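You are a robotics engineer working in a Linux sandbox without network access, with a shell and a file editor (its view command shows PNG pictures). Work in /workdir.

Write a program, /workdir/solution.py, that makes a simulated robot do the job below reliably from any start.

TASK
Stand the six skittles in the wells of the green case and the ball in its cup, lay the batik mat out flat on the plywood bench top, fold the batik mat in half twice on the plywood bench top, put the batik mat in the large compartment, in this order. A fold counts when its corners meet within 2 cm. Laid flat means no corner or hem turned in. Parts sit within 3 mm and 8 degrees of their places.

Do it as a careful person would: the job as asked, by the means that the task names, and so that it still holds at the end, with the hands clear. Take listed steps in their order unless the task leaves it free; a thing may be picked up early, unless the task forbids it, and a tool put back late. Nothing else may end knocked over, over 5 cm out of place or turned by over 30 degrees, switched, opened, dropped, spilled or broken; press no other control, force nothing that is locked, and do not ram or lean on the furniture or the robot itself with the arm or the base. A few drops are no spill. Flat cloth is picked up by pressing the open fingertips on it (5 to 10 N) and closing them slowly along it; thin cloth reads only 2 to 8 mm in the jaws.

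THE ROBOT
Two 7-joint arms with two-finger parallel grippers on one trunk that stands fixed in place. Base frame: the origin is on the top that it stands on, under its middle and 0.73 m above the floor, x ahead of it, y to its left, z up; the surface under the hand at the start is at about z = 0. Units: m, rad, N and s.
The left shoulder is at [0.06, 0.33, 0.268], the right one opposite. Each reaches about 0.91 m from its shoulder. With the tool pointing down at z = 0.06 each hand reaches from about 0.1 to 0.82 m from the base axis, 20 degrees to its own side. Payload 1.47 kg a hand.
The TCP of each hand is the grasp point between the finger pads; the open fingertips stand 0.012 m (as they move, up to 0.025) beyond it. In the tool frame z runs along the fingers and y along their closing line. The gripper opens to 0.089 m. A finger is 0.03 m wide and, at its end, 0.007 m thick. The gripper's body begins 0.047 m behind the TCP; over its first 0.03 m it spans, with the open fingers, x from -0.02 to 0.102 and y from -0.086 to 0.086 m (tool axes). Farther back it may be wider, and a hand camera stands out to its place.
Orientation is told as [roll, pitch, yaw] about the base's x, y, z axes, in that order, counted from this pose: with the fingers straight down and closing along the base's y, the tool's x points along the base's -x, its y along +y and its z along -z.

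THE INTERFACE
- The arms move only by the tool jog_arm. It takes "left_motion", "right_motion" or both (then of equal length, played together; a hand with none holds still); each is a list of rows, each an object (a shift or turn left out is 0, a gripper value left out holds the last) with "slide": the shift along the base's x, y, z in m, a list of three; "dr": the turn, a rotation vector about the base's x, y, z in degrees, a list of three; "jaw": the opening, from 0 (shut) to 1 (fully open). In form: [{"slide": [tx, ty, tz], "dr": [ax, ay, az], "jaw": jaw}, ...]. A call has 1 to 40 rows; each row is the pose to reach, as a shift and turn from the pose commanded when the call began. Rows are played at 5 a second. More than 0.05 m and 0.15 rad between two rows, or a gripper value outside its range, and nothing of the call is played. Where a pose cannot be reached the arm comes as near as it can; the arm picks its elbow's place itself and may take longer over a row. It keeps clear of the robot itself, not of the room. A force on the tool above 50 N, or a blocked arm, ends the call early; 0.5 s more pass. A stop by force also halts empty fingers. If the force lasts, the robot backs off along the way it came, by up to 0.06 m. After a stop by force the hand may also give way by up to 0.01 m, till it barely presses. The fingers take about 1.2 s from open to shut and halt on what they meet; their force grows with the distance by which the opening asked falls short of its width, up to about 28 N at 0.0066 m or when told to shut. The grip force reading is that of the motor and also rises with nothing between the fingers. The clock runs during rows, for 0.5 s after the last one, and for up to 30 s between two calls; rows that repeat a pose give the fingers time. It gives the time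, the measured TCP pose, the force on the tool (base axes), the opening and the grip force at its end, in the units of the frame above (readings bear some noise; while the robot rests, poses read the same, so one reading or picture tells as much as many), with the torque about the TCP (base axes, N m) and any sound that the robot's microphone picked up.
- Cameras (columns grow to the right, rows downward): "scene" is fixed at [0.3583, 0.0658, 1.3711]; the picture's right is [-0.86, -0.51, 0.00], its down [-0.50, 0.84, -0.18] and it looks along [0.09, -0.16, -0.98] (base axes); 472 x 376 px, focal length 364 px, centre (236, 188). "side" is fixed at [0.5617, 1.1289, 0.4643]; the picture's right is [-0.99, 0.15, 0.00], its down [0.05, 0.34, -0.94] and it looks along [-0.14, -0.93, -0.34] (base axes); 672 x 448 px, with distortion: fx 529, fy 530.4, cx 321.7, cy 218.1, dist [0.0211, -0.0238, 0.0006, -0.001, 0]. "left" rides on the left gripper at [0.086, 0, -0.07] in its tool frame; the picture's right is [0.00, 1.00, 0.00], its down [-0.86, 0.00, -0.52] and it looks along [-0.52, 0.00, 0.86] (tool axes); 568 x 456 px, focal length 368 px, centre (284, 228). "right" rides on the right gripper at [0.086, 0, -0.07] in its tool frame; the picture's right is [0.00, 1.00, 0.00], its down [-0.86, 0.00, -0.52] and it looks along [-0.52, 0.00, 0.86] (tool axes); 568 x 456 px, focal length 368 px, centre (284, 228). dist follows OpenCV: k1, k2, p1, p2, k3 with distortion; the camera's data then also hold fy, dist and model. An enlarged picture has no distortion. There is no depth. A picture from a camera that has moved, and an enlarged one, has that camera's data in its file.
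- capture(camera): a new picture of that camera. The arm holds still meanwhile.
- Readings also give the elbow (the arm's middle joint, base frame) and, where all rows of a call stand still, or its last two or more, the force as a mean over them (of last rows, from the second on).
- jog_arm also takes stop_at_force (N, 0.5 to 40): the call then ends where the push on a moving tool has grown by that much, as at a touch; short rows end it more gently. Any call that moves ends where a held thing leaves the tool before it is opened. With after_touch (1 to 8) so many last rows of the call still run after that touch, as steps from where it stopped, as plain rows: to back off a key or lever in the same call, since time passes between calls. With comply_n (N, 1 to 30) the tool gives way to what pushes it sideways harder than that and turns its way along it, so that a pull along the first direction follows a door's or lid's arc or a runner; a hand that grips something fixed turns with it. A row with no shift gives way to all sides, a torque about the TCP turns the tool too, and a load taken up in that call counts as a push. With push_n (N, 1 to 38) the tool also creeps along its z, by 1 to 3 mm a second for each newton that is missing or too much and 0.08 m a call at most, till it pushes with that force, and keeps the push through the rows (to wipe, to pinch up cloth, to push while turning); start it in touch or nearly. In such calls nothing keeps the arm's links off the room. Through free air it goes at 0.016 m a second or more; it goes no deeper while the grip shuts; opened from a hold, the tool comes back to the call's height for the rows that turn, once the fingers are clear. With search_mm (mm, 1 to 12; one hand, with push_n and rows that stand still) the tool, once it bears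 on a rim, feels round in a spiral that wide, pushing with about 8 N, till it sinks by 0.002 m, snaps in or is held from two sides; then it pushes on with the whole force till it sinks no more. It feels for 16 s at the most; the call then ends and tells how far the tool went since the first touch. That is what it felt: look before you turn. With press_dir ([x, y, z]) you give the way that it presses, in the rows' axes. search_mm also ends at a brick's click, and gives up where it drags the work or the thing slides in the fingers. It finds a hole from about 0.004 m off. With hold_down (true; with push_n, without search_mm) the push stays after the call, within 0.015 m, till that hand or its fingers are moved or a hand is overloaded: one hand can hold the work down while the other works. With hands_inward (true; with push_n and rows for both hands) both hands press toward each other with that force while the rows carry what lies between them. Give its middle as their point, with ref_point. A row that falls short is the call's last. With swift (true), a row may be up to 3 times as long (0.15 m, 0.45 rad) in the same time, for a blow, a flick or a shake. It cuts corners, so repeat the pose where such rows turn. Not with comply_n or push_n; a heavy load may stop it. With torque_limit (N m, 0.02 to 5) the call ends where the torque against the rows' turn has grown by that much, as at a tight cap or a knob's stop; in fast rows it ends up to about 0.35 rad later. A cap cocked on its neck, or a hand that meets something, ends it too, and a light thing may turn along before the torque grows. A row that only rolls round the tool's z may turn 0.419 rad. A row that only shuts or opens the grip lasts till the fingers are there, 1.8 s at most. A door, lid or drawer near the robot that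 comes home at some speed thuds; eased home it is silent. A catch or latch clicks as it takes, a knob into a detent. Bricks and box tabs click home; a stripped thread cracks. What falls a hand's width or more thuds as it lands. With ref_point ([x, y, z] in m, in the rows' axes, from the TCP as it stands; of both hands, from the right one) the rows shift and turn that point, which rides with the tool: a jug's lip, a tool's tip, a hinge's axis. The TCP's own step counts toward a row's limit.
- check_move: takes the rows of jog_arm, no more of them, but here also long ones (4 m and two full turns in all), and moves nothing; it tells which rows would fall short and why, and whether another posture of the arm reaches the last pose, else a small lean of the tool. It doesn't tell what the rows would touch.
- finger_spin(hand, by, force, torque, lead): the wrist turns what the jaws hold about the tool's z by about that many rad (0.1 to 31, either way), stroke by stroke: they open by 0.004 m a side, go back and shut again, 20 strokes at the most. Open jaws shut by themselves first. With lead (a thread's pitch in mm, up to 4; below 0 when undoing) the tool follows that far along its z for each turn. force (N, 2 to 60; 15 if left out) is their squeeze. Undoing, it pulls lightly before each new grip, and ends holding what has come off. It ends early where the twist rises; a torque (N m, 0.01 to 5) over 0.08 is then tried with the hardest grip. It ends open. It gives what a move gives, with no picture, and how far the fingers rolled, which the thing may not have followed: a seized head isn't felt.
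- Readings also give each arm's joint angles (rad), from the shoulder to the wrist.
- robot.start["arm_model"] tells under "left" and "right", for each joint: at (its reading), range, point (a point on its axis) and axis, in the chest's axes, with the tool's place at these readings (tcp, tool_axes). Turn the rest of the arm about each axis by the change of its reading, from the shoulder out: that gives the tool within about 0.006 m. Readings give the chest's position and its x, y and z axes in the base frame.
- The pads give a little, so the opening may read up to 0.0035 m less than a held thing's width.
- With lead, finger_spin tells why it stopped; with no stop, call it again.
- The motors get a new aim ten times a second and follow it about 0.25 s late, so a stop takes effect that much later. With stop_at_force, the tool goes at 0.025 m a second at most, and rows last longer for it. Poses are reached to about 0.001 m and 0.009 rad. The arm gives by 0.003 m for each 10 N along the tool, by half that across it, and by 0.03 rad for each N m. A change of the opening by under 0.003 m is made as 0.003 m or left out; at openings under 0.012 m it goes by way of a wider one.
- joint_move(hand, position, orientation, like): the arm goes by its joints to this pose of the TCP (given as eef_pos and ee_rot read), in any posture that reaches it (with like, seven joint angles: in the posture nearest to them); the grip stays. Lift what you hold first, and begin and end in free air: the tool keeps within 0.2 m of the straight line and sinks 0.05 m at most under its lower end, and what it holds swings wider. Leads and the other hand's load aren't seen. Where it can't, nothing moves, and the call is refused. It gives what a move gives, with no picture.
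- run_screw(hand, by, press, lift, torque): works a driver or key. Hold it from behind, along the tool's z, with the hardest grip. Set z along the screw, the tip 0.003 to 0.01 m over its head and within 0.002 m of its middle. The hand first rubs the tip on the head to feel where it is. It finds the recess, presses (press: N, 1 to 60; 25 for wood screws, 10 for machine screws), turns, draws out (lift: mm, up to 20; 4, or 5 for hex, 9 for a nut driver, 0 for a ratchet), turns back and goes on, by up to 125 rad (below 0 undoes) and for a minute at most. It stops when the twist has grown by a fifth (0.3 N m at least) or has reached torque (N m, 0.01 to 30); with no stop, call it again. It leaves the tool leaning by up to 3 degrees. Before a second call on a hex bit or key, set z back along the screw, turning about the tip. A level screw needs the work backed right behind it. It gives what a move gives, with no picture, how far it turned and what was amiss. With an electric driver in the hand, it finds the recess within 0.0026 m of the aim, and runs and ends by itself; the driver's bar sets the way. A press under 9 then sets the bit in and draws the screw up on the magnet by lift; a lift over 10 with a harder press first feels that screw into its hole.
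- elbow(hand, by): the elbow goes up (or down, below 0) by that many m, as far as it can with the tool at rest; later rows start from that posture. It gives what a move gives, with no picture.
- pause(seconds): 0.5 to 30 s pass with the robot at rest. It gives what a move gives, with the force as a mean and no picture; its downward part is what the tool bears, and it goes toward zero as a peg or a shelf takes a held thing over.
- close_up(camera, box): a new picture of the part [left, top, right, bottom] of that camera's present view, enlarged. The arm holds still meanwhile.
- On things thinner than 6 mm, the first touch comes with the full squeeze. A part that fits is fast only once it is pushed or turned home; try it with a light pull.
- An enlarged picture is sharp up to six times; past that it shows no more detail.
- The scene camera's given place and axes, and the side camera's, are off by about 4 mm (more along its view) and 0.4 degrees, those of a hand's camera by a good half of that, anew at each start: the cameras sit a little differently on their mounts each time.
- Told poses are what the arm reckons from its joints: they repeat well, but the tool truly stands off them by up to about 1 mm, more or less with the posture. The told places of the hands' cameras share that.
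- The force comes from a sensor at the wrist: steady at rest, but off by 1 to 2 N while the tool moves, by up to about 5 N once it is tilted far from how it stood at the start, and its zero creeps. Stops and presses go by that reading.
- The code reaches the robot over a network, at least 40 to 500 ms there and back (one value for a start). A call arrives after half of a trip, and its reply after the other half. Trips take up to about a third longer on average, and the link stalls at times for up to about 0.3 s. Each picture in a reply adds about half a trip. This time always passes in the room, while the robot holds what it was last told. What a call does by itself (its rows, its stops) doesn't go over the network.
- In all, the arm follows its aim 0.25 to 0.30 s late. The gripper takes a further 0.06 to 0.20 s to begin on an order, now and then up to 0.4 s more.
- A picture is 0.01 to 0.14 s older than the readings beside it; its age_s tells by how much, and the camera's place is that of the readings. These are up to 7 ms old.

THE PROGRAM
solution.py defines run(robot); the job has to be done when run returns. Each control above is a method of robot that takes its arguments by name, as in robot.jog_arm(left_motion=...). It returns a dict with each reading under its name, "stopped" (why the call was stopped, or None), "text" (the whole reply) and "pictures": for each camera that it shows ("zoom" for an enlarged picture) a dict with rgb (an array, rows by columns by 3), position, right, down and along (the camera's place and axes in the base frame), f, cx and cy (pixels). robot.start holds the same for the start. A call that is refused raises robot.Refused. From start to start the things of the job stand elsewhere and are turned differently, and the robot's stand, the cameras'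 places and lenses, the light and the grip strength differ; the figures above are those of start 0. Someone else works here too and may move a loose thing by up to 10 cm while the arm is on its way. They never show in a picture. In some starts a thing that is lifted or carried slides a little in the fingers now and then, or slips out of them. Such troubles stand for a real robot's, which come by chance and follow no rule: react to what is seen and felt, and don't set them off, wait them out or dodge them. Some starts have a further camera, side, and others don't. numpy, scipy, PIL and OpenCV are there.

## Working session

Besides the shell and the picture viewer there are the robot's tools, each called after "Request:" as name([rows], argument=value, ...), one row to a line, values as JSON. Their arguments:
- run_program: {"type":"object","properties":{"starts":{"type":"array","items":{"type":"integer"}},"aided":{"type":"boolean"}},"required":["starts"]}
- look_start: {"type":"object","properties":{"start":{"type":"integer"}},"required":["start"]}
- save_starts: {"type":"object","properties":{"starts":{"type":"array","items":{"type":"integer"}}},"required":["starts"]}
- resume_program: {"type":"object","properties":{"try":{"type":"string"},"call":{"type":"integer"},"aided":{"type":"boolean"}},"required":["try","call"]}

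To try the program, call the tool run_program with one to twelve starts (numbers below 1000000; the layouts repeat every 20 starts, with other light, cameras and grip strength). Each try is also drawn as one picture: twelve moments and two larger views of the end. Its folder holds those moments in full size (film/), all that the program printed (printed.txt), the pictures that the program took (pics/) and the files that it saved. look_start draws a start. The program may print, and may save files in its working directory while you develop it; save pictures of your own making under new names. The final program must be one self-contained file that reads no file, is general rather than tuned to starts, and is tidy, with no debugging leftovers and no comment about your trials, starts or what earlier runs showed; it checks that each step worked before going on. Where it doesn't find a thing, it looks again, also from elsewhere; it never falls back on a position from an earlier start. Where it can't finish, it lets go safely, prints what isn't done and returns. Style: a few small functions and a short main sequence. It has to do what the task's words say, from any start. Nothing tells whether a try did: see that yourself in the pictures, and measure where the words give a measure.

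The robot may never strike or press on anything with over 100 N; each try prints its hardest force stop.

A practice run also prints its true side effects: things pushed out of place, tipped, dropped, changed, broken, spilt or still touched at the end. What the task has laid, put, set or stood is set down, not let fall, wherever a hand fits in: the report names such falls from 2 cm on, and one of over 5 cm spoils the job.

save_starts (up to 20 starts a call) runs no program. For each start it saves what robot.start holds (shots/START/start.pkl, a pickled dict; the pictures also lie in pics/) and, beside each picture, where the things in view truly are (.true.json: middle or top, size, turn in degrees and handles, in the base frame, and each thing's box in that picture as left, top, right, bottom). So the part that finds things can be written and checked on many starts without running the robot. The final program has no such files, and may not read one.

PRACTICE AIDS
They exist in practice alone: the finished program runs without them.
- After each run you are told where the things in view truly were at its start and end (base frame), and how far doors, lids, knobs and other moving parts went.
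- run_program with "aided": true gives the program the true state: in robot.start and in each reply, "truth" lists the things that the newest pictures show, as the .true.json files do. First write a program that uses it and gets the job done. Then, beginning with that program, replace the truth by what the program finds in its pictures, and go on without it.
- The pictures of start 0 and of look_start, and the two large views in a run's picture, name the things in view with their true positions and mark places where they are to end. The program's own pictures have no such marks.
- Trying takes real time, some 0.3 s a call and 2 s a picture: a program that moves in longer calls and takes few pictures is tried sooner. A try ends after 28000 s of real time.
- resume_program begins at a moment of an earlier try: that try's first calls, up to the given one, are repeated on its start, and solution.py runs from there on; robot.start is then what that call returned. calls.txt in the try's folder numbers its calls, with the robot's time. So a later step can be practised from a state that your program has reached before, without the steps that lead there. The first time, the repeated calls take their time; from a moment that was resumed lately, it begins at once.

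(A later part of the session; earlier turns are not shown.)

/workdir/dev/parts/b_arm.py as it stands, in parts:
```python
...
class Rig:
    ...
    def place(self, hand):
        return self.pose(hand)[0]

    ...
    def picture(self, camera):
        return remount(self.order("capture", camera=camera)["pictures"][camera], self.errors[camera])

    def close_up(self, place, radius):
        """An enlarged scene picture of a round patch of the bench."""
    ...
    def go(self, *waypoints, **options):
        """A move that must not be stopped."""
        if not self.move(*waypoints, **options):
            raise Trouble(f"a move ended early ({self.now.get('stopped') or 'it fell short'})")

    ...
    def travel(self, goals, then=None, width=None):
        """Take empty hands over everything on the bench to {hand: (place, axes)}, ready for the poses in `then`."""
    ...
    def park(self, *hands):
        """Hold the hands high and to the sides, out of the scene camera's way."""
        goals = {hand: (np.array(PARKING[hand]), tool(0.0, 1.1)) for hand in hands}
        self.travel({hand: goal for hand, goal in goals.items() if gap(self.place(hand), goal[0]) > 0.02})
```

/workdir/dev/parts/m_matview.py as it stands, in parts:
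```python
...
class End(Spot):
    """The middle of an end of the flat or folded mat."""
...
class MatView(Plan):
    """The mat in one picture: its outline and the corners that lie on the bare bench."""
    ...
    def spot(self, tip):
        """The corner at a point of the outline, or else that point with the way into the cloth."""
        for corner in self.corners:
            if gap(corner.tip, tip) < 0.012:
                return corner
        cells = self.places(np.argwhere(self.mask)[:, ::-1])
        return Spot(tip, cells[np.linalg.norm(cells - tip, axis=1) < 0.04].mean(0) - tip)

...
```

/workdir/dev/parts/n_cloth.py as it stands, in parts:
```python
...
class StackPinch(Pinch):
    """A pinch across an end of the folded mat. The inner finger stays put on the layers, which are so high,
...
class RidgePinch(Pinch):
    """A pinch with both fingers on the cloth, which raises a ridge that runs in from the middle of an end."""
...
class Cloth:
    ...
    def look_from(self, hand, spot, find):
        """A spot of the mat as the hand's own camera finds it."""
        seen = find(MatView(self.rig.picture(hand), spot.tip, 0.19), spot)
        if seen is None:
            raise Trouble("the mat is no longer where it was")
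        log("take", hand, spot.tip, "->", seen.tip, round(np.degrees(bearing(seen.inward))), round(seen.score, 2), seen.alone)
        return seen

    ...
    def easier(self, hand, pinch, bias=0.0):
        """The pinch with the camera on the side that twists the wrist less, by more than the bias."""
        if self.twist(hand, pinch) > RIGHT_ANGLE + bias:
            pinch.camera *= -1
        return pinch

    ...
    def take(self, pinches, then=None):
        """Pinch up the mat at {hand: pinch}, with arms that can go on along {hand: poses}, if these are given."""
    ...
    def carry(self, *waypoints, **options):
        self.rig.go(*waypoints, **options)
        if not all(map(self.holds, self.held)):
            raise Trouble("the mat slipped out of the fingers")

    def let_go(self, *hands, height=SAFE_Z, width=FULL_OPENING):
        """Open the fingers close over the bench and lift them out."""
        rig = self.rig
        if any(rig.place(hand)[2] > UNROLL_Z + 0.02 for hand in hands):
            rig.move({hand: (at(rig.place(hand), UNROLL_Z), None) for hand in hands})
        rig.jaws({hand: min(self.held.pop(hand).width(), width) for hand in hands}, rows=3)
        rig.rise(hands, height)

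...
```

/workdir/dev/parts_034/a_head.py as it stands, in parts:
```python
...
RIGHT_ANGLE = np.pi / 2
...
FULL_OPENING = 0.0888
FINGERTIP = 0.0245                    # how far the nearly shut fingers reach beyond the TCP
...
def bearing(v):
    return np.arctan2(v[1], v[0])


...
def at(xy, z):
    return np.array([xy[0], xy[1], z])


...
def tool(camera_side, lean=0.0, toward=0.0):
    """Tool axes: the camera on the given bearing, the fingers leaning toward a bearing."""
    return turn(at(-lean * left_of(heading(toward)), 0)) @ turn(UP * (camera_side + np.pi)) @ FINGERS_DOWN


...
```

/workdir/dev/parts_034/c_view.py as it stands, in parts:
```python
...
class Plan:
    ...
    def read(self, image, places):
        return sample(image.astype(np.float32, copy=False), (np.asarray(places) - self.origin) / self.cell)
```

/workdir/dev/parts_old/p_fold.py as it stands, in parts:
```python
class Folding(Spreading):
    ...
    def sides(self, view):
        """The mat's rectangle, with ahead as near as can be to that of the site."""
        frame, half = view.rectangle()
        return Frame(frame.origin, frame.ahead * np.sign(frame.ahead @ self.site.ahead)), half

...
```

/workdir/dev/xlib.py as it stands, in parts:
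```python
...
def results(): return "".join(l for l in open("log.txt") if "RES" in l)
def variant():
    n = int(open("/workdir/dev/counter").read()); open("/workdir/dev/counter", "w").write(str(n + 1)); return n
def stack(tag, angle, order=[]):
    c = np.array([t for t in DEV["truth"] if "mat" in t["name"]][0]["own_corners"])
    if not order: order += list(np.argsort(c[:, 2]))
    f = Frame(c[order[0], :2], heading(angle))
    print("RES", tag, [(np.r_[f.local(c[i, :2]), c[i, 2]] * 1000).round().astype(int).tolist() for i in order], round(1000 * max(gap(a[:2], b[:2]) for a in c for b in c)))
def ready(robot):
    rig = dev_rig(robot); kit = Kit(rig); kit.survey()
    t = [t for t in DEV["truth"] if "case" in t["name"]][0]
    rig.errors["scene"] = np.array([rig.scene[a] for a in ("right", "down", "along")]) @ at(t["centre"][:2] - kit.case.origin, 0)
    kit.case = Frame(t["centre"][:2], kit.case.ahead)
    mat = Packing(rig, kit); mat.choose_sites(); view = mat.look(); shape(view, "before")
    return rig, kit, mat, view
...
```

```bash
cd /workdir/dev/parts; cat o_spread.py p_fold.py q_pack.py r_main.py
```

```text
class Spreading(Cloth):
    """Laying the mat out flat."""

    def sides(self, view):
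        """The mat's rectangle, with its long sides running left as nearly like those of the site as can be."""
        frame, half = view.rectangle()
        return Frame(frame.origin, frame.ahead * np.sign(frame.ahead @ self.site.ahead)), half

    def trail(self, hand):
        """Let the mat hang from one hand and draw it out along the bench."""
        arm, lane, s = self.rig.arms[hand], self.lanes[hand], SIDE[hand]
        def pose(place, z, lean=0.0):
            return {hand: (at(place, z), tool(arm.outward(place), lean, arm.outward(place)))}
        self.rig.rise([hand], 0.16)
        self.held[hand] = Pinch(self.held[hand].spot, s)
        self.carry(pose(lane.origin, 0.36, 0.2), pose(lane(0, -s * 0.2), 0.51, 0.8), pose(lane(0, s * 0.05), 0.27),
                   {hand: (at(lane(0, s * 0.24), 0.1), self.held[hand].axes(-s * lane.left))})

    def put_down(self, span):
        """Lay the mat down from both hands, its lower end pointing away from the robot."""
        self.rig.rise(HANDS, 0.12)
        self.lay(span, 0.235, -1, -0.12, 0.05)

    def set_down(self):
        """After a mishap: draw out on the bench what the hands still hold, and take them away."""
        rig = self.rig
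        for hand in [hand for hand in self.held if not self.holds(hand)]:
            del self.held[hand]
            rig.jaws({hand: 0.05})
            rig.park(hand)
        if any(rig.place(hand)[2] > UNROLL_Z + 0.02 for hand in self.held):
            if len(self.held) == 2:
                self.put_down(min(self.span(), 0.35))
            else:
                self.trail(*self.held)
        if self.held:
            self.let_go(*self.held)

    def first_pinch(self, view):
        """The hand and the pinch to begin with: a free corner, else a hem far from the middle, else a tuft."""
        order = np.argsort(-np.linalg.norm(view.outline - view.middle, axis=1))
        for spot in [c for c in view.corners if c.clean] + [view.spot(tip) for tip in view.outline[order[::20]]]:
            for hand in sorted(HANDS, key=lambda hand: self.rig.arms[hand].radius(spot.tip)):
                if self.reaches(hand, spot):
                    return hand, self.easier(hand, Pinch(spot, 1))
        cells = view.places(np.argwhere(view.mask)[::25, ::-1])
        walls = np.linalg.norm(cells[:, None] - self.kit.case.world(WALLS)[::4, :2], axis=2).min(1)
        room = np.minimum(walls, view.read(ndimage.distance_transform_edt(view.mask), cells) * view.cell)
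        return "left", self.easier("left", TuftPinch(Spot(cells[room.argmax()], self.kit.case.ahead), 1, 0.0))

    def tail(self, holder):
        """The spot of a trailed mat that is to be taken next, and how far it lies from the holding hand."""
        view, hand = self.look(self.lanes[holder].origin), self.rig.place(holder)[:2]
        reach = np.linalg.norm(view.outline - hand, axis=1)
        corners = [c for c in view.corners if c.score > 0.8 and gap(c.tip, hand) > reach.max() - (0.1 if c.clean else 0.03)]
        spot = max(corners, key=lambda c: gap(c.tip, hand) + 0.1 * c.clean, default=view.spot(view.outline[reach.argmax()]))
        log("tail", spot.tip, spot.score, spot.alone, gap(spot.tip, hand))
        return spot, gap(spot.tip, hand)

    def take_peak(self, span):
        """With a diagonal held, lay the mat down so that its other corners stick out, and change to one."""
        self.put_down(span)
        view = self.look(self.site(-0.04, 0))
        peaks = [*view.corners, view.spot(view.outline[self.site.local(view.outline)[:, 0].argmax()])]
        choices = [(gap(c.tip, self.rig.place(OTHER[hand])[:2]), hand, c) for c in peaks for hand in HANDS
                   if self.reaches(hand, c) and self.site.local(c.tip)[0] > -0.02]
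        choices = [choice for choice in choices if choice[0] > SHORT + 0.02]
        if choices:
            _, hand, corner = max(choices, key=lambda choice: choice[0] + 0.2 * choice[2].score + 0.05 * choice[2].alone)
            self.let_go(hand)
            self.take({hand: Pinch(corner, SIDE[hand], facing=(-1, -SIDE[hand]))})
            return hand

    def find_edge(self, view):
        """Go from corner to corner till the hands hold the ends of a long edge; gives their distance."""
        holder, pinch = self.first_pinch(view)
        self.take({holder: pinch})
        if (abs(self.kit.case.local(view.outline)) < HALF_CASE).all(1).any():
            self.rig.rise([holder], 0.42)
        for _ in range(5):
            self.trail(holder)
            tail, length = self.tail(holder)
            holder = OTHER[holder]
            self.take({holder: Pinch(tail, SIDE[holder])})
            if length > 0.35:
                span = self.stretch()
                if span > LONG + 0.005:
                    holder = self.take_peak(span - 0.03) or holder
                    span = self.stretch()
                if abs(span - LONG + 0.03) < 0.035:
                    return span
                self.put_down(span - 0.03)
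            self.let_go(OTHER[holder])
            self.rig.park(OTHER[holder])
        raise Trouble("no edge of the mat could be found")

    def free_edges(self, view):
        """The long edges in reach that lie between two free corners: length, the way to draw them, and where to pinch."""
        for left, right in itertools.permutations([c for c in view.corners if c.clean], 2):
            edge = Frame((left.tip + right.tip) / 2, left_of(right.tip - left.tip))
            way, length = -int(np.sign(edge.local(view.middle)[0])), gap(left.tip, right.tip)
            spots = {hand: Spot(edge(0, s * (length / 2 - 0.045)), -way * edge.ahead) for hand, s in SIDE.items()}
            bulge = max(np.linalg.norm(view.outline - place, axis=1).min() for place in np.linspace(left.tip, right.tip, 9))
            if (abs(length - LONG) < 0.025 and bulge < 0.025 and edge.ahead @ self.site.ahead > 0.6
                    and all(self.reaches(*item) for item in spots.items())):
                yield length, way, spots

    def smooth(self, view):
        """Stroke out the corners, which pinches leave bowed or turned up."""
        frame, (short, long) = self.sides(view)
        for way in (1, -1):
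            spots = {hand: Spot(frame(way * short, s * long), -way * frame.ahead - s * frame.left) for hand, s in SIDE.items()}
            spots = {hand: spot for hand, spot in spots.items() if self.reaches(hand, spot)}
            if spots:
                self.comb(spots)

    def flatten(self, view):
        """Take the mat by a long edge, draw it onto the site and smooth its corners."""
        self.choose_sites()
        edges = list(self.free_edges(view)) if view.area > 0.7 * LONG * SHORT else []
        if edges:
            _, way, spots = max(edges, key=lambda edge: edge[0])
            self.take({hand: HemPinch(spot, way, 0.03, (-way, 0)) for hand, spot in spots.items()})
            span = self.stretch()
        else:
            way, span = 1, self.find_edge(view)
        self.lay(span - 0.01, 0.275, way, way * 0.125)
        true_mat("laid")
        self.let_go(*HANDS)
        self.rig.park(*HANDS)
        view = self.look(self.site.origin)
        shape(view, "spread")
        if view.lies_flat(slack=2.5):
            self.smooth(view)


class Folding(Spreading):
    """Folding the flat mat."""

    def fold_lengthwise(self, view):
        """Lift the mat by its long middle line, so that the long edges meet, and draw it down again."""
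        frame, (short, long) = self.sides(view)
        detour = 0.0035 * frame.ahead                 # the lower half takes the longer way round the crease
        self.take({hand: RidgePinch(End(frame(0, s * long), -s * frame.left, short), s, 0.024, offset=detour)
                   for hand, s in SIDE.items()})
        self.carry({hand: (at(self.rig.place(hand), 0.175), None) for hand in HANDS}, step=0.02)
        self.lay(self.span() - 0.002, 0.127, -1, -0.04, 0.036)
        self.let_go(*HANDS)

    def fold_across(self, view):
        """Turn the right end of the folded mat over onto its left end, holding it toward its loose corners."""
        frame, (short, long) = self.sides(view)
        pinch = StackPinch(End(frame(0, -long), frame.left, short), -1, 0.04, offset=0.025 * frame.ahead)
        self.take({"right": pinch})
        start, target = self.rig.place("right")[:2], End(pinch.spot.tip + 2 * long * frame.left, -frame.left, short)
        def arc(*stations):
            end = target.tip + (pinch.depth + 0.011) * target.inward + pinch.offset + 0.002 * frame.ahead
            return ({"right": (at(start + share * (end - start), z), None)} for share, z in stations)
        self.carry(*arc((0.2, 0.11), (0.5, 0.17), (0.7, 0.16)), step=0.025)
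        target = self.look_from("right", target, MatView.match_end)
        self.carry(*arc((0.9, 0.115), (1.0, 0.075)), step=0.02)
        zoom(self.rig, "scene", at(frame(0, 0.05), 0), 0.2); self.rig.picture("right"); true_mat("held")
        self.let_go("right")


# ---------------------------------------------------------------- putting the mat away

LEAD = 0.093                          # how far the hand that holds the folded mat is ahead of its middle
PLATE = np.array([(a, b) for a in np.linspace(-0.11, 0.1, 8) for b in (-0.075, 0, 0.075)])


def glide(stations, step=0.02):
    """Close stations along the lines between the given ones. Each is the mat's x, y and heading, and the hand's z."""
    legs = [np.linspace(a, b, 2 + int(max(gap(a[:2], b[:2]) / step, abs(a[2] - b[2]) / 0.1, abs(a[3] - b[3]) / step)))[1:]
            for a, b in zip(stations, stations[1:])]
    return np.vstack(legs)


def footprints(stations):
    """The points that the folded mat covers at each station."""
    ahead = heading(stations[:, 2]).T[:, None]
    return stations[:, None, :2] + PLATE[:, :1] * ahead + PLATE[:, 1:] * ahead[..., ::-1] * (-1, 1)


class Packing(Folding):
    """Sliding the folded mat over the case's wall into the compartment, since its layers would part if it hung."""

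    def off_case(self, points):
        return (abs(self.kit.case.local(points)) - HALF_CASE).max(-1)

    def ways_in(self, start):
        """Pairs of paths: over the bench to a place before the case, and from there into the compartment."""
        case = self.kit.case
        for way in (1, -1):
            goal = Frame(case(*COMPARTMENT), way * case.ahead)
            end = start[2] + wrap(bearing(goal.ahead) - start[2])
            last = [np.r_[goal(-0.04, 0), end, 0.062], np.r_[goal(0.008, 0), end, 0.045]]
            if gap(start[:2], goal.origin) < 0.14 and abs(end - start[2]) < 0.8:
                yield start[None], glide([start, *last[int(goal.local(start[:2])[0] > -0.05):]])
            for slant, back, side in itertools.product(np.radians(np.arange(-60, 61, 10)), (0.12, 0.07, 0.02), (-0.02, 0, 0.02)):
                angle = start[2] + wrap(end + slant - start[2])
                forward = np.r_[heading(angle), 0, 0]
                bend = np.r_[goal(-back, side), angle, 0.072] - LEAD * forward
                approach = bend - np.arange(0.03, 0.4, 0.01)[:, None] * forward
                stage = approach[np.argmax(self.off_case(footprints(approach)).min(1) > 0.025)] * (1, 1, 1, 0) + (0, 0, 0, 0.04)
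                rise = np.r_[stage[:3], 0.072] + 0.025 * forward
                entry = glide([stage, rise, bend, *(station + (0, 0, angle - slant - end, 0) for station in last)])
                for via in ([], [np.r_[self.site.origin, angle, 0.04]]):
                    yield glide([start, *via, stage]), entry

    def cost(self, transfer, entry):
        """How awkward a way in is: by what the mat would brush, and by the turns and the reach that it takes."""
        path = np.vstack([transfer, entry])
        points, turns = footprints(path), abs(np.diff(path[:, 2]))
        parts = np.linalg.norm(self.kit.case.local(points)[..., None, :] - np.vstack([WELLS, CUP]), axis=-1).min()
        bumps = len(transfer) > 1 and self.off_case(points[:len(transfer)]).min() < 0.012
        astray = (self.bench.room_at(points) == 0) & (self.off_case(points) > 0.03)
        reach = self.rig.arms["left"].radius(path[:, :2] + LEAD * heading(path[:, 2]).T)
        return (10 * bumps + 100 * max(0.035 - parts, 0) + 3 * astray.mean(1).max() + 5 * max(reach.max() - 0.7, 0)
                + 0.1 * turns.sum() + turns[len(transfer):].sum() ** 2 + 0.005 * len(path))

    def poses(self, pinch, path):
        return [self.rig.arms["left"].leaning(at(np.r_[x, y] + LEAD * heading(angle), z), pinch.axes(-heading(angle)))
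                for x, y, angle, z in path]

    def plan(self, pinch, start):
        """The hand's poses along the best way in that the arm can follow; this also settles the camera's side."""
        arm = self.rig.arms["left"]
        heads = self.kit.case.world(np.vstack([hoop(well, 0.012, z)[::6] for well in WELLS for z in (0.05, 0.08)]))
        for paths in sorted(self.ways_in(start), key=lambda paths: self.cost(*paths))[:40]:
            for pinch.camera in (-1, 1):
                transfer, entry = (self.poses(pinch, path) for path in paths)
                if (all(hand_clearance(pose, 0.03, heads) > 0.01 for pose in entry)
                        and arm.posture(pinch.pose(SAFE_Z), self.rig.joints("left"), [pinch.pose(0.02), *transfer, *entry]) is not None):
                    log("plan", pinch.camera, round(self.cost(*paths), 2), paths[0][-1], np.degrees([start[2], paths[0][-1][2], paths[1][-1][2]]), len(transfer), len(entry))
                    return transfer, entry
        raise Trouble("there is no way to slide the mat into the case")

    def crease(self, view):
        """The middle of the folded mat's closed end, where the print runs up to the edge."""
        frame, (short, long) = view.rectangle()
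        def border(way):
            return np.nanmean(view.read(view.blue, np.array([frame(a, way * (long - b)) for a in np.linspace(-0.04, 0.04, 20)
                                                             for b in np.linspace(0.004, 0.024, 8)])))
        way = min((1, -1), key=border)
        log("crease", way, border(way), border(-way))
        return End(frame(0, way * long), -way * frame.left, short)

    def put_away(self, view):
        """Take the folded mat by its last crease and slide it into the compartment."""
        self.kit.survey()
        end = self.crease(view)
        pinch = RidgePinch(end, 1, LONG / 4 - LEAD)
        log(pinch := pack_variant(pinch) or pinch)
        transfer, entry = self.plan(pinch, np.r_[end.tip + LONG / 4 * end.inward, bearing(-end.inward), 0.04])
        self.take({"left": pinch}, {"left": [pinch.pose(0.02), *transfer, *entry]})
        self.carry(*({"left": pose} for pose in transfer))
        true_mat("staged")
        if not self.kit.unmoved():
            raise Trouble("the case has been moved")
        self.carry(*({"left": pose} for pose in entry))
        self.let_go("left", width=0.033)

    def lies_inside(self, view):
        return (abs(self.kit.case.local(view.outline) - COMPARTMENT) < HALF_COMPARTMENT + 0.002).all()


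# ---------------------------------------------------------------- the job

def stow(mat):
    """Take the mat through its steps. One that goes wrong is done again, from the start if it undid the one before."""
    steps = [("laid out flat", mat.flatten, lambda view: view.lies_flat(slack=min(1 + 0.35 * rounds, 2))),
             ("folded once", mat.fold_lengthwise, lambda view: view.lies_folded(SHORT / 2, LONG)),
             ("folded twice", mat.fold_across, lambda view: view.lies_folded(SHORT / 2, LONG / 2)),
             ("in its compartment", mat.put_away, mat.lies_inside)]
    mat.choose_sites()
    view, done = mat.look(), 0
    for rounds in range(24):
        name, step, check = steps[done]
        try:
            step(view)
        except Trouble as trouble:
            print(f"Looking again, since {trouble}.")
            mat.set_down()
        mat.rig.park(*HANDS)
        view = mat.look()
        note(mat, view, done, check(view))
        if check(view):
            done += 1
        elif done and not steps[done - 1][2](view):
            done = 0
        if done == len(steps):
            return
    raise Trouble(f"the mat is not {steps[done][0]}")


def run(robot):
    rig = Rig(robot)
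    kit = Kit(rig)
    mat = Packing(rig, kit)
    try:
        kit.fill()
        stow(mat)
        kit.fill()
        print("Done: the skittles, the ball and the folded mat are in the case.")
    except Trouble as trouble:
        print(f"Not done: {trouble}.")
```

```bash
cd /workdir/dev/parts; cat z_dev.py; cat ../main_all.py ../main_x25.py ../xlib.py ../mk.sh
```

```text
# ================================================================ DEV
import pickle, os
np.set_printoptions(precision=3, suppress=True, linewidth=170)
DEV = {"n": 0, "truth": None, "rig": None}
def log(*a): print("  ", *a)
_order = Rig.order
def _dev_order(self, name, **k):
    DEV["n"] += 1
    r = _order(self, name, **k)
    if r.get("truth"): DEV["truth"] = r["truth"]
    if "left_eef_pos" in r:
        hs = [h for h in HANDS if h + "_motion" in k or k.get("hand") == h]
        extra = [l for l in r["text"].split("\n") if not l.startswith(("left_", "right_", "chest", "clock", "left joints", "right joints", "truth", "hardest", "stops so"))]
        print(f"#{DEV['n']} t{r['clock']} {name[:5]}", *[f"{h[0].upper()} {np.round(r[h+'_eef_pos'],3)} r{np.degrees(r[h+'_ee_rot']).round().astype(int)} F{r[h+'_ft_force']} o{r[h+'_opening']*1000:.1f} c{self.arms[h].clearance(self.joints(h)):.2f} s{self.arms[h].swivel(self.joints(h)):.1f}" for h in hs], *extra)
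    elif r.get("pictures"): print(f"#{DEV['n']} pic {k}")
    return r
Rig.order = _dev_order
def dev_rig(robot, start=None):
    if "arm_model" not in robot.start or "chest position" not in robot.start:
        base = pickle.load(open(f"/workdir/shots/{start or int(os.getcwd().split('start')[-1]) % 20}/start.pkl", "rb"))
        robot.start.setdefault("arm_model", base["arm_model"]); robot.start.setdefault("chest position", base["chest position"])
    for c in ("scene", *HANDS):
        if c not in robot.start.setdefault("pictures", {}): robot.start["pictures"][c] = robot.capture(camera=c)["pictures"][c]
    if "left_eef_pos" not in robot.start: robot.start.update({k: v for k, v in robot.pause(seconds=0.5).items() if k != "pictures"})
    DEV["truth"] = robot.start.get("truth"); DEV["start"] = int(os.getcwd().split("start")[-1]) if "start" in os.getcwd() else 0
    return Rig(robot)
def true_mat(tag=""):
    for t in DEV["truth"] or []:
        if "mat" in t["name"]:
            print("   MAT", tag, t["own_corners"], "open", t["lies_open"], "top", t["top_z"], {k: v for k, v in t.items() if k not in ("name", "own_corners", "lies_open", "top_z", "corners", "centre", "box")}); return np.array(t["own_corners"])
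def show(view, tag=""):
    log(tag, "area %.4f" % getattr(view, "area", 0), "whole", getattr(view, "whole", None), [(c.tip.round(3).tolist(), round(np.degrees(bearing(c.inward))), round(c.score, 2), bool(c.alone)) for c in view.corners]); true_mat()
def zoom(rig, cam, p, r):
    c = rig.scene if cam == "scene" else DEV.setdefault("side", None) or rig.order("capture", camera="side")["pictures"]["side"]
    if cam == "side": DEV["side"] = c
    (u, v), w = project(c, np.array(p, float)), c["f"] * r / ((np.array(p) - c["position"]) @ c["along"])
    H, W = c["rgb"].shape[:2]
    return rig.order("close_up", camera=cam, box=[int(max(0, u - w * W / H)), int(max(0, v - w)), int(min(W, u + w * W / H)), int(min(H, v + w))])["pictures"]["zoom"]
job = run
NOTES = []
def main(robot):
    import traceback, sys
    with open("log.txt", "w", buffering=1) as f:
        out, sys.stdout = sys.stdout, f
        try: note = work(robot)
        except Exception as e: traceback.print_exc(file=f); note = repr(e)
        sys.stdout = out
    print(note)
run = main
def true_compartment():
    import json
    t = [t for t in json.load(open(f"/workdir/shots/{DEV['start'] % 20}/pics/000_scene.true.json"))["things"] if "compartment" in t["name"]][0]
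    return Frame(t["top"][:2], heading(np.radians(t["yaw"])))
def shape(view, tag):
    f, half = view.rectangle(); c = true_mat(tag); fl = view.flaws()
    log(tag, "sides", (2000 * half).round().astype(int), "area %.3f" % (view.area / LONG / SHORT), "flaws", (fl[0].ravel() * 1000).round().astype(int), round(fl[1] * 1000), "bare", round(1000 * view.bare_stretch()),
        "true", None if c is None else [(np.r_[f.local(p[:2]), p[2]] * 1000).round().astype(int).tolist() for p in c], "gaps", None if c is None else (1000 * np.sort([gap(a, b) for a in c for b in c])[4::2]).round().astype(int))
def true_parts(kit, near=None):
    T = DEV["truth"] or []
    for t in T:
        if "case" in t["name"] and near is None: print("   CASE", t["centre"], t["yaw"])
        if ("skittle" in t["name"] or "ball" in t["name"]) and (gap(t["centre"][:2], near[:2]) < 0.02 if near is not None else t["tilt"] > 1 and "ball" not in t["name"]):
            print("   TRUE", t["name"], t["centre"], "tilt", t["tilt"], t["foot_top_z"], near)
def gaps(tag, done):
    c = true_mat()
    if c is not None and done:
        g = lambda c: (1000 * np.sort([gap(a, b) for a in c for b in c])[4::2]).round().astype(int)[[0, 1, 5, 5][done]]
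        NOTES[-1] += f"{tag}{g(c)}/{g(c[:, :2])}"
def note(mat, view, done, ok):
    rig = mat.rig; shape(view, f"step{done}"); log("call", DEV["n"])
    NOTES.append("SFGP"[done] + ("" if ok else "!")); gaps("", done)
    if done >= 2 and DEV.get("closeups"):
        def snap(tag):
            rig.park(*HANDS); rig.close_up(view.middle, 0.14); true_mat(f"snap{done}{tag}")
        snap("raw")
        if ok and DEV.get("dress"):
            end = mat.crease(view); f = Frame(view.rectangle()[0].origin, -end.inward); hand = "right" if done == 2 else "left"
            if done == 2:
                mat.comb({hand: Spot(f(-0.102, 0.072), f.ahead - f.left)}, TOUCH_Z + 0.008); snap("combed"); gaps(">", done)
            else:
                p = f(-0.045, 0.03); axes = mat.easier(hand, Pinch(Spot(p, f.ahead), 1)).axes(f.ahead); place, axes = rig.arms[hand].leaning(at(p, 0.1), axes)
                p = p - FINGERTIP * axes[:2, 2]
                rig.travel({hand: (at(p, 0.06), axes)}, None, 0.0)
                rig.move({hand: (at(p, 0.028), axes)}, stop_at_force=2); rig.jaws({hand: 0.0}, rest=4, push_n=3, hold_down=True)
                rig.move({hand: (rig.place(hand) + at(-0.009 * f.ahead - 0.006 * f.left, 0), None)}, step=0.003, push_n=3)
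                rig.move({hand: (at(rig.place(hand), 0.06), None)}); snap("stroked"); gaps(">", done)
    if rig.now["clock"] > DEV.get("limit", 1e9): raise Trouble("dev time limit")
def full(robot):
    dev_rig(robot); job(robot)
    return " ".join(NOTES) + " | " + " ".join(l.strip()[:70] for l in open("log.txt") if l.startswith(("Trying", "Looking", "Not done", "Done")))[:400]
def pack_variant(pinch):
    global LEAD
    if DEV["start"] % 2:
        pinch = StackPinch(pinch.spot, 1, 0.04); pinch.height, pinch.thinnest, LEAD = 0.004, 0.003, 0.069
        return pinch
DEV.update(closeups=True, dress=True, limit=1100)
work = full
exec(open("/workdir/dev/xlib.py").read())
DEV.update(closeups=True, dress=True)
def work(robot):
    rig, kit, mat, view = ready(robot)
    mat.fold_across(view); rig.park(*HANDS); view = mat.look(); note(mat, view, 2, view.lies_folded(SHORT / 2, LONG / 2))
    mat.put_away(mat.look()); rig.park(*HANDS); view = mat.look(); note(mat, view, 3, mat.lies_inside(view))
    return NOTES
def peek(rig, p, r=0.13):
    try: zoom(rig, "side", p, r)
    except Exception as e: log("no side", e)
def play(rig, hand, poses, widths, **options):
    place, axes = rig.pose(hand)
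    rows = [{"slide": (p - place).tolist(), "dr": np.degrees(turn_between(axes, rot)).tolist(), "jaw": float(np.clip(w / FULL_OPENING, 0, 1))} for (p, rot), w in zip(poses, widths)]
    r = rig.order("jog_arm", **{hand + "_motion": rows}, **options)
    log("moment", np.round(np.array(r[hand + "_moment"]) @ rig.pose(hand)[1], 3))
    return not r["stopped"]
def gather(mat, hand, pinch, h, force=7, margin=0.009):
    rig = mat.rig; inward = pinch.spot.inward
    rig.travel({hand: pinch.pose(0.17)}, {hand: [pinch.pose(z) for z in (0.1, 0.02, 0.1, 0.17)]}, 0.04)
    pinch.spot = mat.look_from(hand, pinch.spot, pinch.find); inward = pinch.spot.inward
    inner = pinch.spot.tip + pinch.depth * inward
    def pose(w, z):
        w = max(w, 0.008); lean = np.arcsin(h / (w + 0.007)); axes = tool(bearing(inward) + pinch.camera * RIGHT_ANGLE, lean, bearing(inward))
        return at(inner - (w / 2 + FINGERTIP * np.sin(lean)) * inward, z), axes
    w0 = pinch.depth + margin
    rig.go({hand: pose(w0, 0.055)}, {hand: pose(w0, TOUCH_Z + 0.005)}, step=0.03, width=w0)
    play(rig, hand, [rig.pose(hand)] * 5, [w0] * 5, push_n=force)
    z = rig.place(hand)[2]; ws = list(np.linspace(w0, 0, 11)[1:]) + [0, 0]
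    play(rig, hand, [pose(w, z) for w in ws], ws, push_n=force)
    mat.held[hand] = pinch
    rig.move({hand: (at(rig.place(hand), 0.045), pinch.axes(inward))}, width=0.0)
def corners(rig, frame, tag, pic=True):
    if pic: rig.picture("right")
    c = np.array([t for t in DEV["truth"] if "mat" in t["name"]][0]["own_corners"])
    print("RES", tag, [(np.r_[frame.local(p[:2]), p[2]] * 1000).round().astype(int).tolist() for p in c], round(1000 * max(gap(a, b) for a in c for b in c)))
def results(): return "".join(l for l in open("log.txt") if "RES" in l)
def variant():
    n = int(open("/workdir/dev/counter").read()); open("/workdir/dev/counter", "w").write(str(n + 1)); return n
def stack(tag, angle, order=[]):
    c = np.array([t for t in DEV["truth"] if "mat" in t["name"]][0]["own_corners"])
    if not order: order += list(np.argsort(c[:, 2]))
    f = Frame(c[order[0], :2], heading(angle))
    print("RES", tag, [(np.r_[f.local(c[i, :2]), c[i, 2]] * 1000).round().astype(int).tolist() for i in order], round(1000 * max(gap(a[:2], b[:2]) for a in c for b in c)))
def ready(robot):
    rig = dev_rig(robot); kit = Kit(rig); kit.survey()
    t = [t for t in DEV["truth"] if "case" in t["name"]][0]
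    rig.errors["scene"] = np.array([rig.scene[a] for a in ("right", "down", "along")]) @ at(t["centre"][:2] - kit.case.origin, 0)
    kit.case = Frame(t["centre"][:2], kit.case.ahead)
    mat = Packing(rig, kit); mat.choose_sites(); view = mat.look(); shape(view, "before")
    return rig, kit, mat, view
def load(rig, hand):
    r = rig.now; axes = rig.pose(hand)[1]
    return np.r_[np.array(r[hand + "_ft_force"]) @ axes, np.array(r[hand + "_moment"]) @ axes]
def servo(mat, hand, pinch, aim=0.0, pics=True, force=7):
    rig = mat.rig; w = pinch.width()
    rig.go({hand: pinch.pose(0.05)}, width=w)
    p, ax = pinch.closing(w)
    rig.move({hand: (p + 0.007 * UP, ax)}, stop_at_force=10); idle = load(rig, hand)
    rig.jaws({hand: w}, rest=5, push_n=force, hold_down=True)
    def share():
        l = load(rig, hand) - idle; ax = rig.pose(hand)[1]
        y = (l[3] + FINGERTIP * l[1]) / min(l[2], -3)
        s = y * np.sign(ax[:2, 1] @ pinch.spot.inward) / (rig.opening(hand) / 2 + 0.0035)
        print("RES", np.round(l[:4], 2), "share %.2f" % s, "h %.1f" % (1000 * pinch.height), "real %.1f" % (1000 * (ax[:2, 2] @ pinch.spot.inward) * (rig.opening(hand) + 0.007)), "z %.1f" % (rig.place(hand)[2] * 1000), "o %.1f" % (1000 * rig.opening(hand)))
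        return np.clip(s - aim, -1, 1)
    for k, goal in enumerate([w, w, w, *np.arange(w - 0.007, 0.01, -0.007), 0.0]):
        s = share(); now = rig.opening(hand); before = pinch.closing(now)
        if goal == w and abs(s) < 0.4: continue
        pinch.height += 0.0006 * s
        ws = [now, (now + goal) / 2, goal, goal, goal] if goal < w else [w] * 4
        rig.order("jog_arm", **{hand + "_motion": [row(before, pinch.closing(x), x) for x in ws]}, push_n=force, hold_down=True)
        if pics and goal < 0.03: rig.order("close_up", camera=hand, box=[184, 200, 384, 360])
    share()
    rig.move({hand: (at(rig.place(hand), 0.047), pinch.axes(pinch.spot.inward))}); print("RES up", rig.opening(hand))
    if pics: rig.order("close_up", camera=hand, box=[184, 200, 384, 360])
    mat.held[hand] = pinch
#!/bin/bash
# mk.sh main.py : solution = parts + dev hooks + given main
cd /workdir; cat dev/parts/[a-y]_*.py dev/parts/z_dev.py "$1" > solution.py; python3 -c "import ast;ast.parse(open('solution.py').read())"; date
```

```bash
cd /workdir; ls runs | tail -5; ls runs/061_start30/pics | grep png | tail -30; grep -E "MAT|level|take|crease" runs/061_start30/log.txt | cut -c1-260; cat dev/pics.py dev/mont.py dev/devlib.py
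```

```text
057_start30
058_start30
059_start30
060_start30
061_start30
275_zoom.png
276_scene.png
277_left.png
278_right.png
279_scene.png
280_zoom.png
281_scene.png
282_scene.png
283_zoom.png
286_right.png
299_right.png
303_zoom.png
304_right.png
308_scene.png
309_zoom.png
310_zoom.png
326_zoom.png
327_scene.png
328_zoom.png
329_scene.png
330_zoom.png
333_left.png
340_zoom.png
346_scene.png
347_zoom.png
348_zoom.png
357_zoom.png
   MAT  [[0.555, -0.249, 0.001], [0.377, 0.127, 0.001], [0.386, 0.126, 0.001], [0.553, -0.251, 0.006]] open 0.51 top 0.014 {}
   MAT before [[0.555, -0.249, 0.001], [0.377, 0.127, 0.001], [0.386, 0.126, 0.001], [0.553, -0.251, 0.006]] open 0.51 top 0.014 {}
   take right [ 0.499 -0.271] -> [ 0.492 -0.278] 115 0.0 False
   level -0.37 2.2 0.0504
   level -0.52 2.0 0.05
   level 0.13 1.7 0.05
   level -0.14 1.7 0.0416
   level -0.67 1.7 0.0324
   take right [0.32  0.091] -> [0.32  0.095] -65 0.0 False
   MAT held [[0.408, 0.056, 0.047], [0.381, 0.125, 0.002], [0.39, 0.122, 0.002], [0.403, 0.057, 0.073]] open 0.25 top 0.074 {}
   MAT  [[0.412, 0.098, 0.019], [0.381, 0.125, 0.002], [0.39, 0.122, 0.002], [0.378, 0.132, 0.015]] open 0.25 top 0.034 {}
   MAT step2 [[0.412, 0.098, 0.019], [0.381, 0.125, 0.002], [0.39, 0.122, 0.002], [0.378, 0.132, 0.015]] open 0.25 top 0.034 {}
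   MAT  [[0.412, 0.098, 0.019], [0.381, 0.125, 0.002], [0.39, 0.122, 0.002], [0.378, 0.132, 0.015]] open 0.25 top 0.034 {}
   MAT snap2raw [[0.412, 0.098, 0.019], [0.381, 0.125, 0.002], [0.39, 0.122, 0.002], [0.378, 0.132, 0.015]] open 0.25 top 0.034 {}
   crease -1 0.32332772 0.73026705
   MAT snap2combed [[0.398, 0.123, 0.013], [0.379, 0.125, 0.002], [0.389, 0.122, 0.003], [0.381, 0.138, 0.004]] open 0.26 top 0.032 {}
   MAT  [[0.398, 0.123, 0.013], [0.379, 0.125, 0.002], [0.389, 0.122, 0.003], [0.381, 0.138, 0.004]] open 0.26 top 0.032 {}
   MAT  [[0.398, 0.123, 0.013], [0.379, 0.125, 0.002], [0.389, 0.122, 0.003], [0.381, 0.138, 0.004]] open 0.26 top 0.032 {}
   crease -1 0.31707248 0.49392956
   take left [ 0.41  -0.079] -> [ 0.406 -0.079] 115 0.0 False
   MAT staged [[0.316, 0.155, 0.014], [0.306, 0.14, 0.002], [0.312, 0.147, 0.003], [0.294, 0.145, 0.004]] open 0.24 top 0.043 {}
   MAT  [[0.594, 0.152, 0.02], [0.577, 0.144, 0.006], [0.587, 0.149, 0.007], [0.577, 0.146, 0.013]] open 0.24 top 0.034 {}
   MAT step3 [[0.594, 0.152, 0.02], [0.577, 0.144, 0.006], [0.587, 0.149, 0.007], [0.577, 0.146, 0.013]] open 0.24 top 0.034 {}
   MAT  [[0.594, 0.152, 0.02], [0.577, 0.144, 0.006], [0.587, 0.149, 0.007], [0.577, 0.146, 0.013]] open 0.24 top 0.034 {}
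   MAT snap3raw [[0.594, 0.152, 0.02], [0.577, 0.144, 0.006], [0.587, 0.149, 0.007], [0.577, 0.146, 0.013]] open 0.24 top 0.034 {}
   crease -1 0.3693885 0.8317787
   MAT snap3stroked [[0.584, 0.145, 0.02], [0.577, 0.143, 0.006], [0.587, 0.149, 0.007], [0.572, 0.142, 0.012]] open 0.24 top 0.034 {}
   MAT  [[0.584, 0.145, 0.02], [0.577, 0.143, 0.006], [0.587, 0.149, 0.007], [0.572, 0.142, 0.012]] open 0.24 top 0.034 {}
"""pics(run): list of (call index, file, following log lines)"""
from devlib import *
def pics(run):
    L=open(run+'/log.txt').read().split('\n'); files=sorted(f for f in glob.glob(run+'/pics/*.png') if '/000_' not in f)
    idx=[i for i,l in enumerate(L) if l.startswith('#') and ' pic ' in l]
    out=[]
    for i,f in zip(idx,files[len(files)-len(idx):]):
        j=i+1
        while j<len(L) and not L[j].startswith('#'): j+=1
        out.append((f,L[i:j]))
    return out
def tile(ims,cols,path='/workdir/dev/m1.png',size=None):
    if size: ims=[cv2.resize(i,(size,int(size*i.shape[0]/i.shape[1])),interpolation=cv2.INTER_AREA) for i in ims]
    h=max(i.shape[0] for i in ims); w=max(i.shape[1] for i in ims); rows=-(-len(ims)//cols); out=np.zeros((h*rows,w*cols,3),np.uint8)
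    for k,i in enumerate(ims): out[k//cols*h:k//cols*h+i.shape[0],k%cols*w:k%cols*w+i.shape[1]]=i
    cv2.imwrite(path,out)
def label(im,t): cv2.putText(im,t,(3,18),0,0.6,(0,255,255),2); return im
import cv2, numpy as np, sys
def mont(files,out,cols,scale=1.0,labels=None):
    ims=[]
    for i,f in enumerate(files):
        im=cv2.imread(f) if isinstance(f,str) else f
        if im is None: continue
        im=cv2.resize(im,None,fx=scale,fy=scale,interpolation=cv2.INTER_AREA if scale<1 else cv2.INTER_CUBIC)
        if labels: cv2.putText(im,str(labels[i]),(4,16),0,0.55,(0,255,255),2)
        ims.append(im)
    h=max(i.shape[0] for i in ims); w=max(i.shape[1] for i in ims)
    rows=(len(ims)+cols-1)//cols
    M=np.zeros((rows*h,cols*w,3),np.uint8)
    for k,im in enumerate(ims):
        M[(k//cols)*h:(k//cols)*h+im.shape[0],(k%cols)*w:(k%cols)*w+im.shape[1]]=im
    cv2.imwrite(out,M)
if __name__=='__main__':
    out=sys.argv[1]; cols=int(sys.argv[2]); sc=float(sys.argv[3]); fs=sys.argv[4:]
    mont(fs,out,cols,sc,[f.split('/')[-1][:-4] if 'shots' not in f else f.split('/')[1] for f in fs])
import json, glob, os, pickle, sys
for _f in sorted(glob.glob('/workdir/dev/parts/[a-y]_*.py')): exec(compile(open(_f).read(),_f,'exec'))
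np.set_printoptions(precision=4,suppress=True,linewidth=170)
from mont import mont
def cam(f):
    if f.endswith('.png'): f=f[:-4]
    c=json.load(open(f+'.json')); c['rgb']=np.ascontiguousarray(cv2.imread(f+'.png')[:,:,::-1])
    for k in ('position','right','down','along'): c[k]=np.array(c[k])
    return c
def drawmat(pic,v,corners=None):
    im=cv2.remap(pic['rgb'],v.pixels,None,cv2.INTER_LINEAR)[:,:,::-1].copy()
    px=lambda p:tuple(int(round(t)) for t in (p-v.origin)/v.cell)
    if v.outline is not None:
        cv2.polylines(im,[np.array([px(p) for p in v.outline])],True,(0,255,0),1)
    im=im[::-1].copy(); H=im.shape[0]; fl=lambda p:(px(p)[0],H-1-px(p)[1])
    for c in (v.corners if corners is None else corners):
        cv2.circle(im,fl(c.tip),4,(0,0,255),1); cv2.line(im,fl(c.tip),fl(c.tip-0.02*c.inward),(0,0,255),1)
        cv2.putText(im,'%.2f %d'%(c.score,c.alone),fl(c.tip-0.03*c.inward),0,0.45,(0,0,255),1)
    return im
def log(*a): print("  ",*a)
class FakeRig:
    def __init__(s,start): s.arms={h:Arm(start,h) for h in HANDS}; s.scene=start['pictures']['scene']
def start(n): return pickle.load(open(f'/workdir/shots/{n}/start.pkl','rb'))
```

```bash
cd /workdir; P=runs/061_start30/pics; python3 dev/mont.py dev/m1.png 3 1.0 $P/303_zoom.png $P/310_zoom.png $P/326_zoom.png $P/340_zoom.png $P/348_zoom.png $P/357_zoom.png; python3 -c "
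import cv2; print(cv2.imread('$P/310_zoom.png').shape)"
```

```text
(376, 472, 3)
```

View /workdir/dev/m1.png

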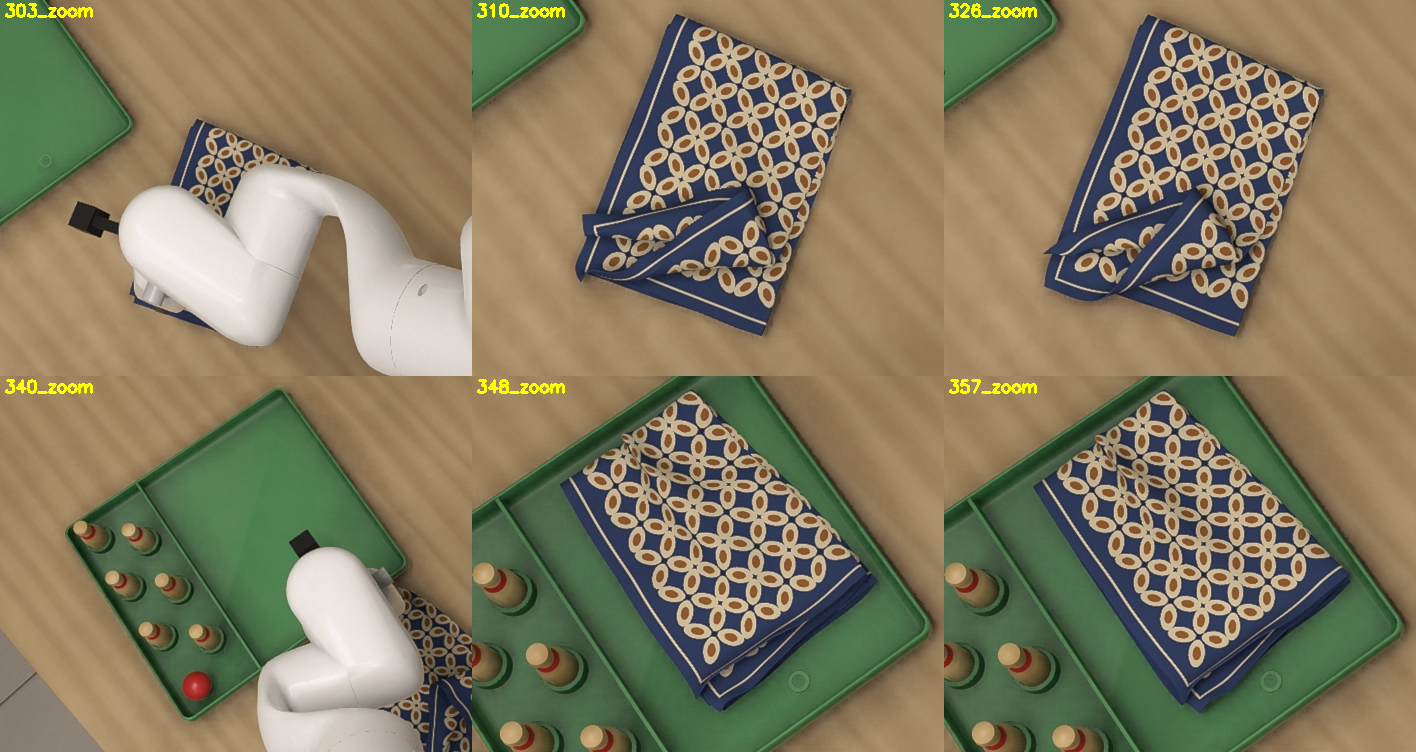

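```bash
cd /workdir; cat dev/ed.py; python3 - <<'E'
exec(open('dev/ed.py').read())
p='dev/parts/p_fold.py'
s=open(p).read()
s+='''
    def sweep(self, end):
        """Brush the open fingertips along the folded mat to its open end, to turn down a hem that stayed rolled back."""
        axes = self.easier("right", RidgePinch(end, 1)).axes(end.inward)
        def over(depth, z):
            return {"right": (at(end.tip + depth * end.inward, z), axes)}
        self.rig.travel(over(0.115, 0.06), {"right": [over(-0.02, 0.02)["right"]]}, FULL_OPENING)
        self.rig.go(over(0.115, 0.024), over(0.09, 0.021), over(-0.02, 0.021), over(-0.03, 0.06), step=0.012)
'''
open(p,'w').write(s)
E
cat > dev/main_x26.py <<'E'
exec(open("/workdir/dev/xlib.py").read())
def fold2(self, view, depth, off, lean, z, extra):
    frame, (short, long) = self.sides(view)
    pinch = StackPinch(End(frame(0, -long), frame.left, short), -1, depth, offset=off * frame.ahead)
    self.take({"right": pinch})
    start, target = self.rig.place("right")[:2], End(pinch.spot.tip + 2 * long * frame.left, -frame.left, short)
    def arc(*stations):
        end = target.tip + (pinch.depth + extra) * target.inward + pinch.offset + 0.002 * frame.ahead
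        return ({"right": (at(start + share * (end - start) + FINGERTIP * np.sin(l) * frame.left, z), tool(bearing(frame.left) - RIGHT_ANGLE, l, bearing(-frame.left)))} for share, z, l in stations)
    self.carry(*arc((0.2, 0.11, 0), (0.5, 0.17, 0), (0.7, 0.16, 0)), step=0.025)
    target = self.look_from("right", target, MatView.match_end)
    self.carry(*arc((0.9, 0.115, lean * 0.7), (1.0, z, lean)), step=0.02)
    self.rig.picture("right"); stack("held", bearing(frame.left))
    self.let_go("right")
    return target
def work(robot):
    rig, kit, mat, view = ready(robot)
    V = [(0.04, 0.025, 0, 0.075, 0.011), (0.036, 0.015, 0.5, 0.075, 0.011), (0.036, 0.015, 0, 0.075, 0.011)]
    v = V[variant() % len(V)]; print("RES", v)
    end = fold2(mat, view, *v); a = bearing(-end.inward)
    def snap(tag):
        rig.park("right"); rig.close_up(end.tip + 0.1 * end.inward, 0.14); stack(tag, a)
    snap("raw"); mat.sweep(end); snap("swept")
    return results()
E
echo 0 > dev/counter; dev/mk.sh dev/main_x26.py
```

```text
def sub(path,*pairs):
    path='/workdir/dev/'+path; s=open(path).read()
    for a,b in pairs:
        assert a in s,(path,a[:60]); s=s.replace(a,b)
    open(path,'w').write(s)
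def cut(path,start,end,new):
    path='/workdir/dev/'+path; s=open(path).read(); i=s.index(start); j=s.index(end,i+1) if end else len(s); open(path,'w').write(s[:i]+new+s[j:])
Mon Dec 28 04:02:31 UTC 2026
```

Request:
resume_program(try="027_start30", call=235, aided=true)

```text
start 30: the program ran to its end; ended at 473 s after 38 calls; force stops 0; side effects: none; picture: runs/062_start30/film.png
truly, at the start (base frame, m): green game case middle [0.667, 0.127, 0.012], turned 172.0 degrees; red ball middle [0.556, 0.092, 0.02], turned 172.0 degrees; wooden skittle middle [0.755, 0.11, 0.041], turned 172.0 degrees; wooden skittle middle [0.687, 0.114, 0.041], turned 172.0 degrees; wooden skittle middle [0.621, 0.128, 0.041], turned 172.0 degrees; wooden skittle middle [0.738, 0.021, 0.041], turned 172.0 degrees; wooden skittle middle [0.672, 0.036, 0.041], turned 172.0 degrees; wooden skittle middle [0.604, 0.04, 0.041], turned 172.0 degrees; batik mat middle [0.438, 0.165, 0.021], its own corners [[0.494, 0.091, 0.001], [0.332, 0.145, 0.001], [0.384, 0.111, 0.019], [0.538, 0.197, 0.001]], 22% lying open; plywood bench top top [0.546, -0.058, 0.0], turned -180.0 degrees; large compartment top [0.66, 0.079, 0.004], turned 172.0 degrees
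truly, at the end (base frame, m): green game case middle [0.667, 0.127, 0.012], turned 172.0 degrees; red ball middle [0.577, 0.258, 0.024], turned -177.0 degrees; wooden skittle middle [0.787, 0.234, 0.041], turned 172.0 degrees; wooden skittle middle [0.748, 0.197, 0.041], turned 172.0 degrees; wooden skittle middle [0.678, 0.206, 0.041], turned 172.0 degrees; wooden skittle middle [0.609, 0.216, 0.041], turned 172.0 degrees; wooden skittle middle [0.649, 0.253, 0.041], turned 172.0 degrees; wooden skittle middle [0.718, 0.243, 0.041], turned 172.0 degrees; batik mat middle [0.364, 0.028, 0.006], its own corners [[0.377, 0.173, 0.001], [0.383, 0.124, 0.002], [0.391, 0.122, 0.002], [0.402, 0.151, 0.003]], 29% lying open; plywood bench top top [0.546, -0.058, 0.0], turned -180.0 degrees; large compartment top [0.66, 0.079, 0.004], turned 172.0 degrees
RES (0.04, 0.025, 0, 0.075, 0.011)
RES held [[0, 0, 1], [-6, -6, 1], [-66, 4, 48], [-66, 13, 63]] 67
RES raw [[0, 0, 2], [-6, -6, 2], [-15, -15, 21], [-6, -5, 17]] 21
RES swept [[0, 0, 2], [-5, -6, 2], [47, -15, 1], [16, -29, 3]] 53
```

Request:
resume_program(try="027_start30", call=235, aided=true)

```text
start 30: the program ran to its end; ended at 481 s after 40 calls; force stops 0; side effects: none; picture: runs/063_start30/film.png
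truly, at the start (base frame, m): green game case middle [0.667, 0.127, 0.012], turned 172.0 degrees; red ball middle [0.556, 0.092, 0.02], turned 172.0 degrees; wooden skittle middle [0.755, 0.11, 0.041], turned 172.0 degrees; wooden skittle middle [0.687, 0.114, 0.041], turned 172.0 degrees; wooden skittle middle [0.621, 0.128, 0.041], turned 172.0 degrees; wooden skittle middle [0.738, 0.021, 0.041], turned 172.0 degrees; wooden skittle middle [0.672, 0.036, 0.041], turned 172.0 degrees; wooden skittle middle [0.604, 0.04, 0.041], turned 172.0 degrees; batik mat middle [0.438, 0.165, 0.021], its own corners [[0.494, 0.091, 0.001], [0.332, 0.145, 0.001], [0.384, 0.111, 0.019], [0.538, 0.197, 0.001]], 22% lying open; plywood bench top top [0.546, -0.058, 0.0], turned -180.0 degrees; large compartment top [0.66, 0.079, 0.004], turned 172.0 degrees
truly, at the end (base frame, m): green game case middle [0.667, 0.127, 0.012], turned 172.0 degrees; red ball middle [0.577, 0.258, 0.024], turned -177.0 degrees; wooden skittle middle [0.787, 0.234, 0.041], turned 172.0 degrees; wooden skittle middle [0.748, 0.197, 0.041], turned 172.0 degrees; wooden skittle middle [0.678, 0.206, 0.041], turned 172.0 degrees; wooden skittle middle [0.609, 0.216, 0.041], turned 172.0 degrees; wooden skittle middle [0.649, 0.253, 0.041], turned 172.0 degrees; wooden skittle middle [0.718, 0.243, 0.041], turned 172.0 degrees; batik mat middle [0.364, 0.028, 0.006], its own corners [[0.385, 0.169, 0.004], [0.384, 0.122, 0.001], [0.393, 0.12, 0.001], [0.395, 0.142, 0.013]], 28% lying open; plywood bench top top [0.546, -0.058, 0.0], turned -180.0 degrees; large compartment top [0.66, 0.079, 0.004], turned 172.0 degrees
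RES (0.036, 0.015, 0.5, 0.075, 0.011)
RES held [[0, 0, 1], [-5, -6, 1], [-59, 11, 61], [-43, 21, 71]] 60
RES raw [[0, 0, 2], [-5, -6, 2], [-16, -10, 33], [-11, -5, 24]] 19
RES swept [[0, 0, 1], [-6, -7, 1], [42, -21, 4], [13, -18, 13]] 50
```

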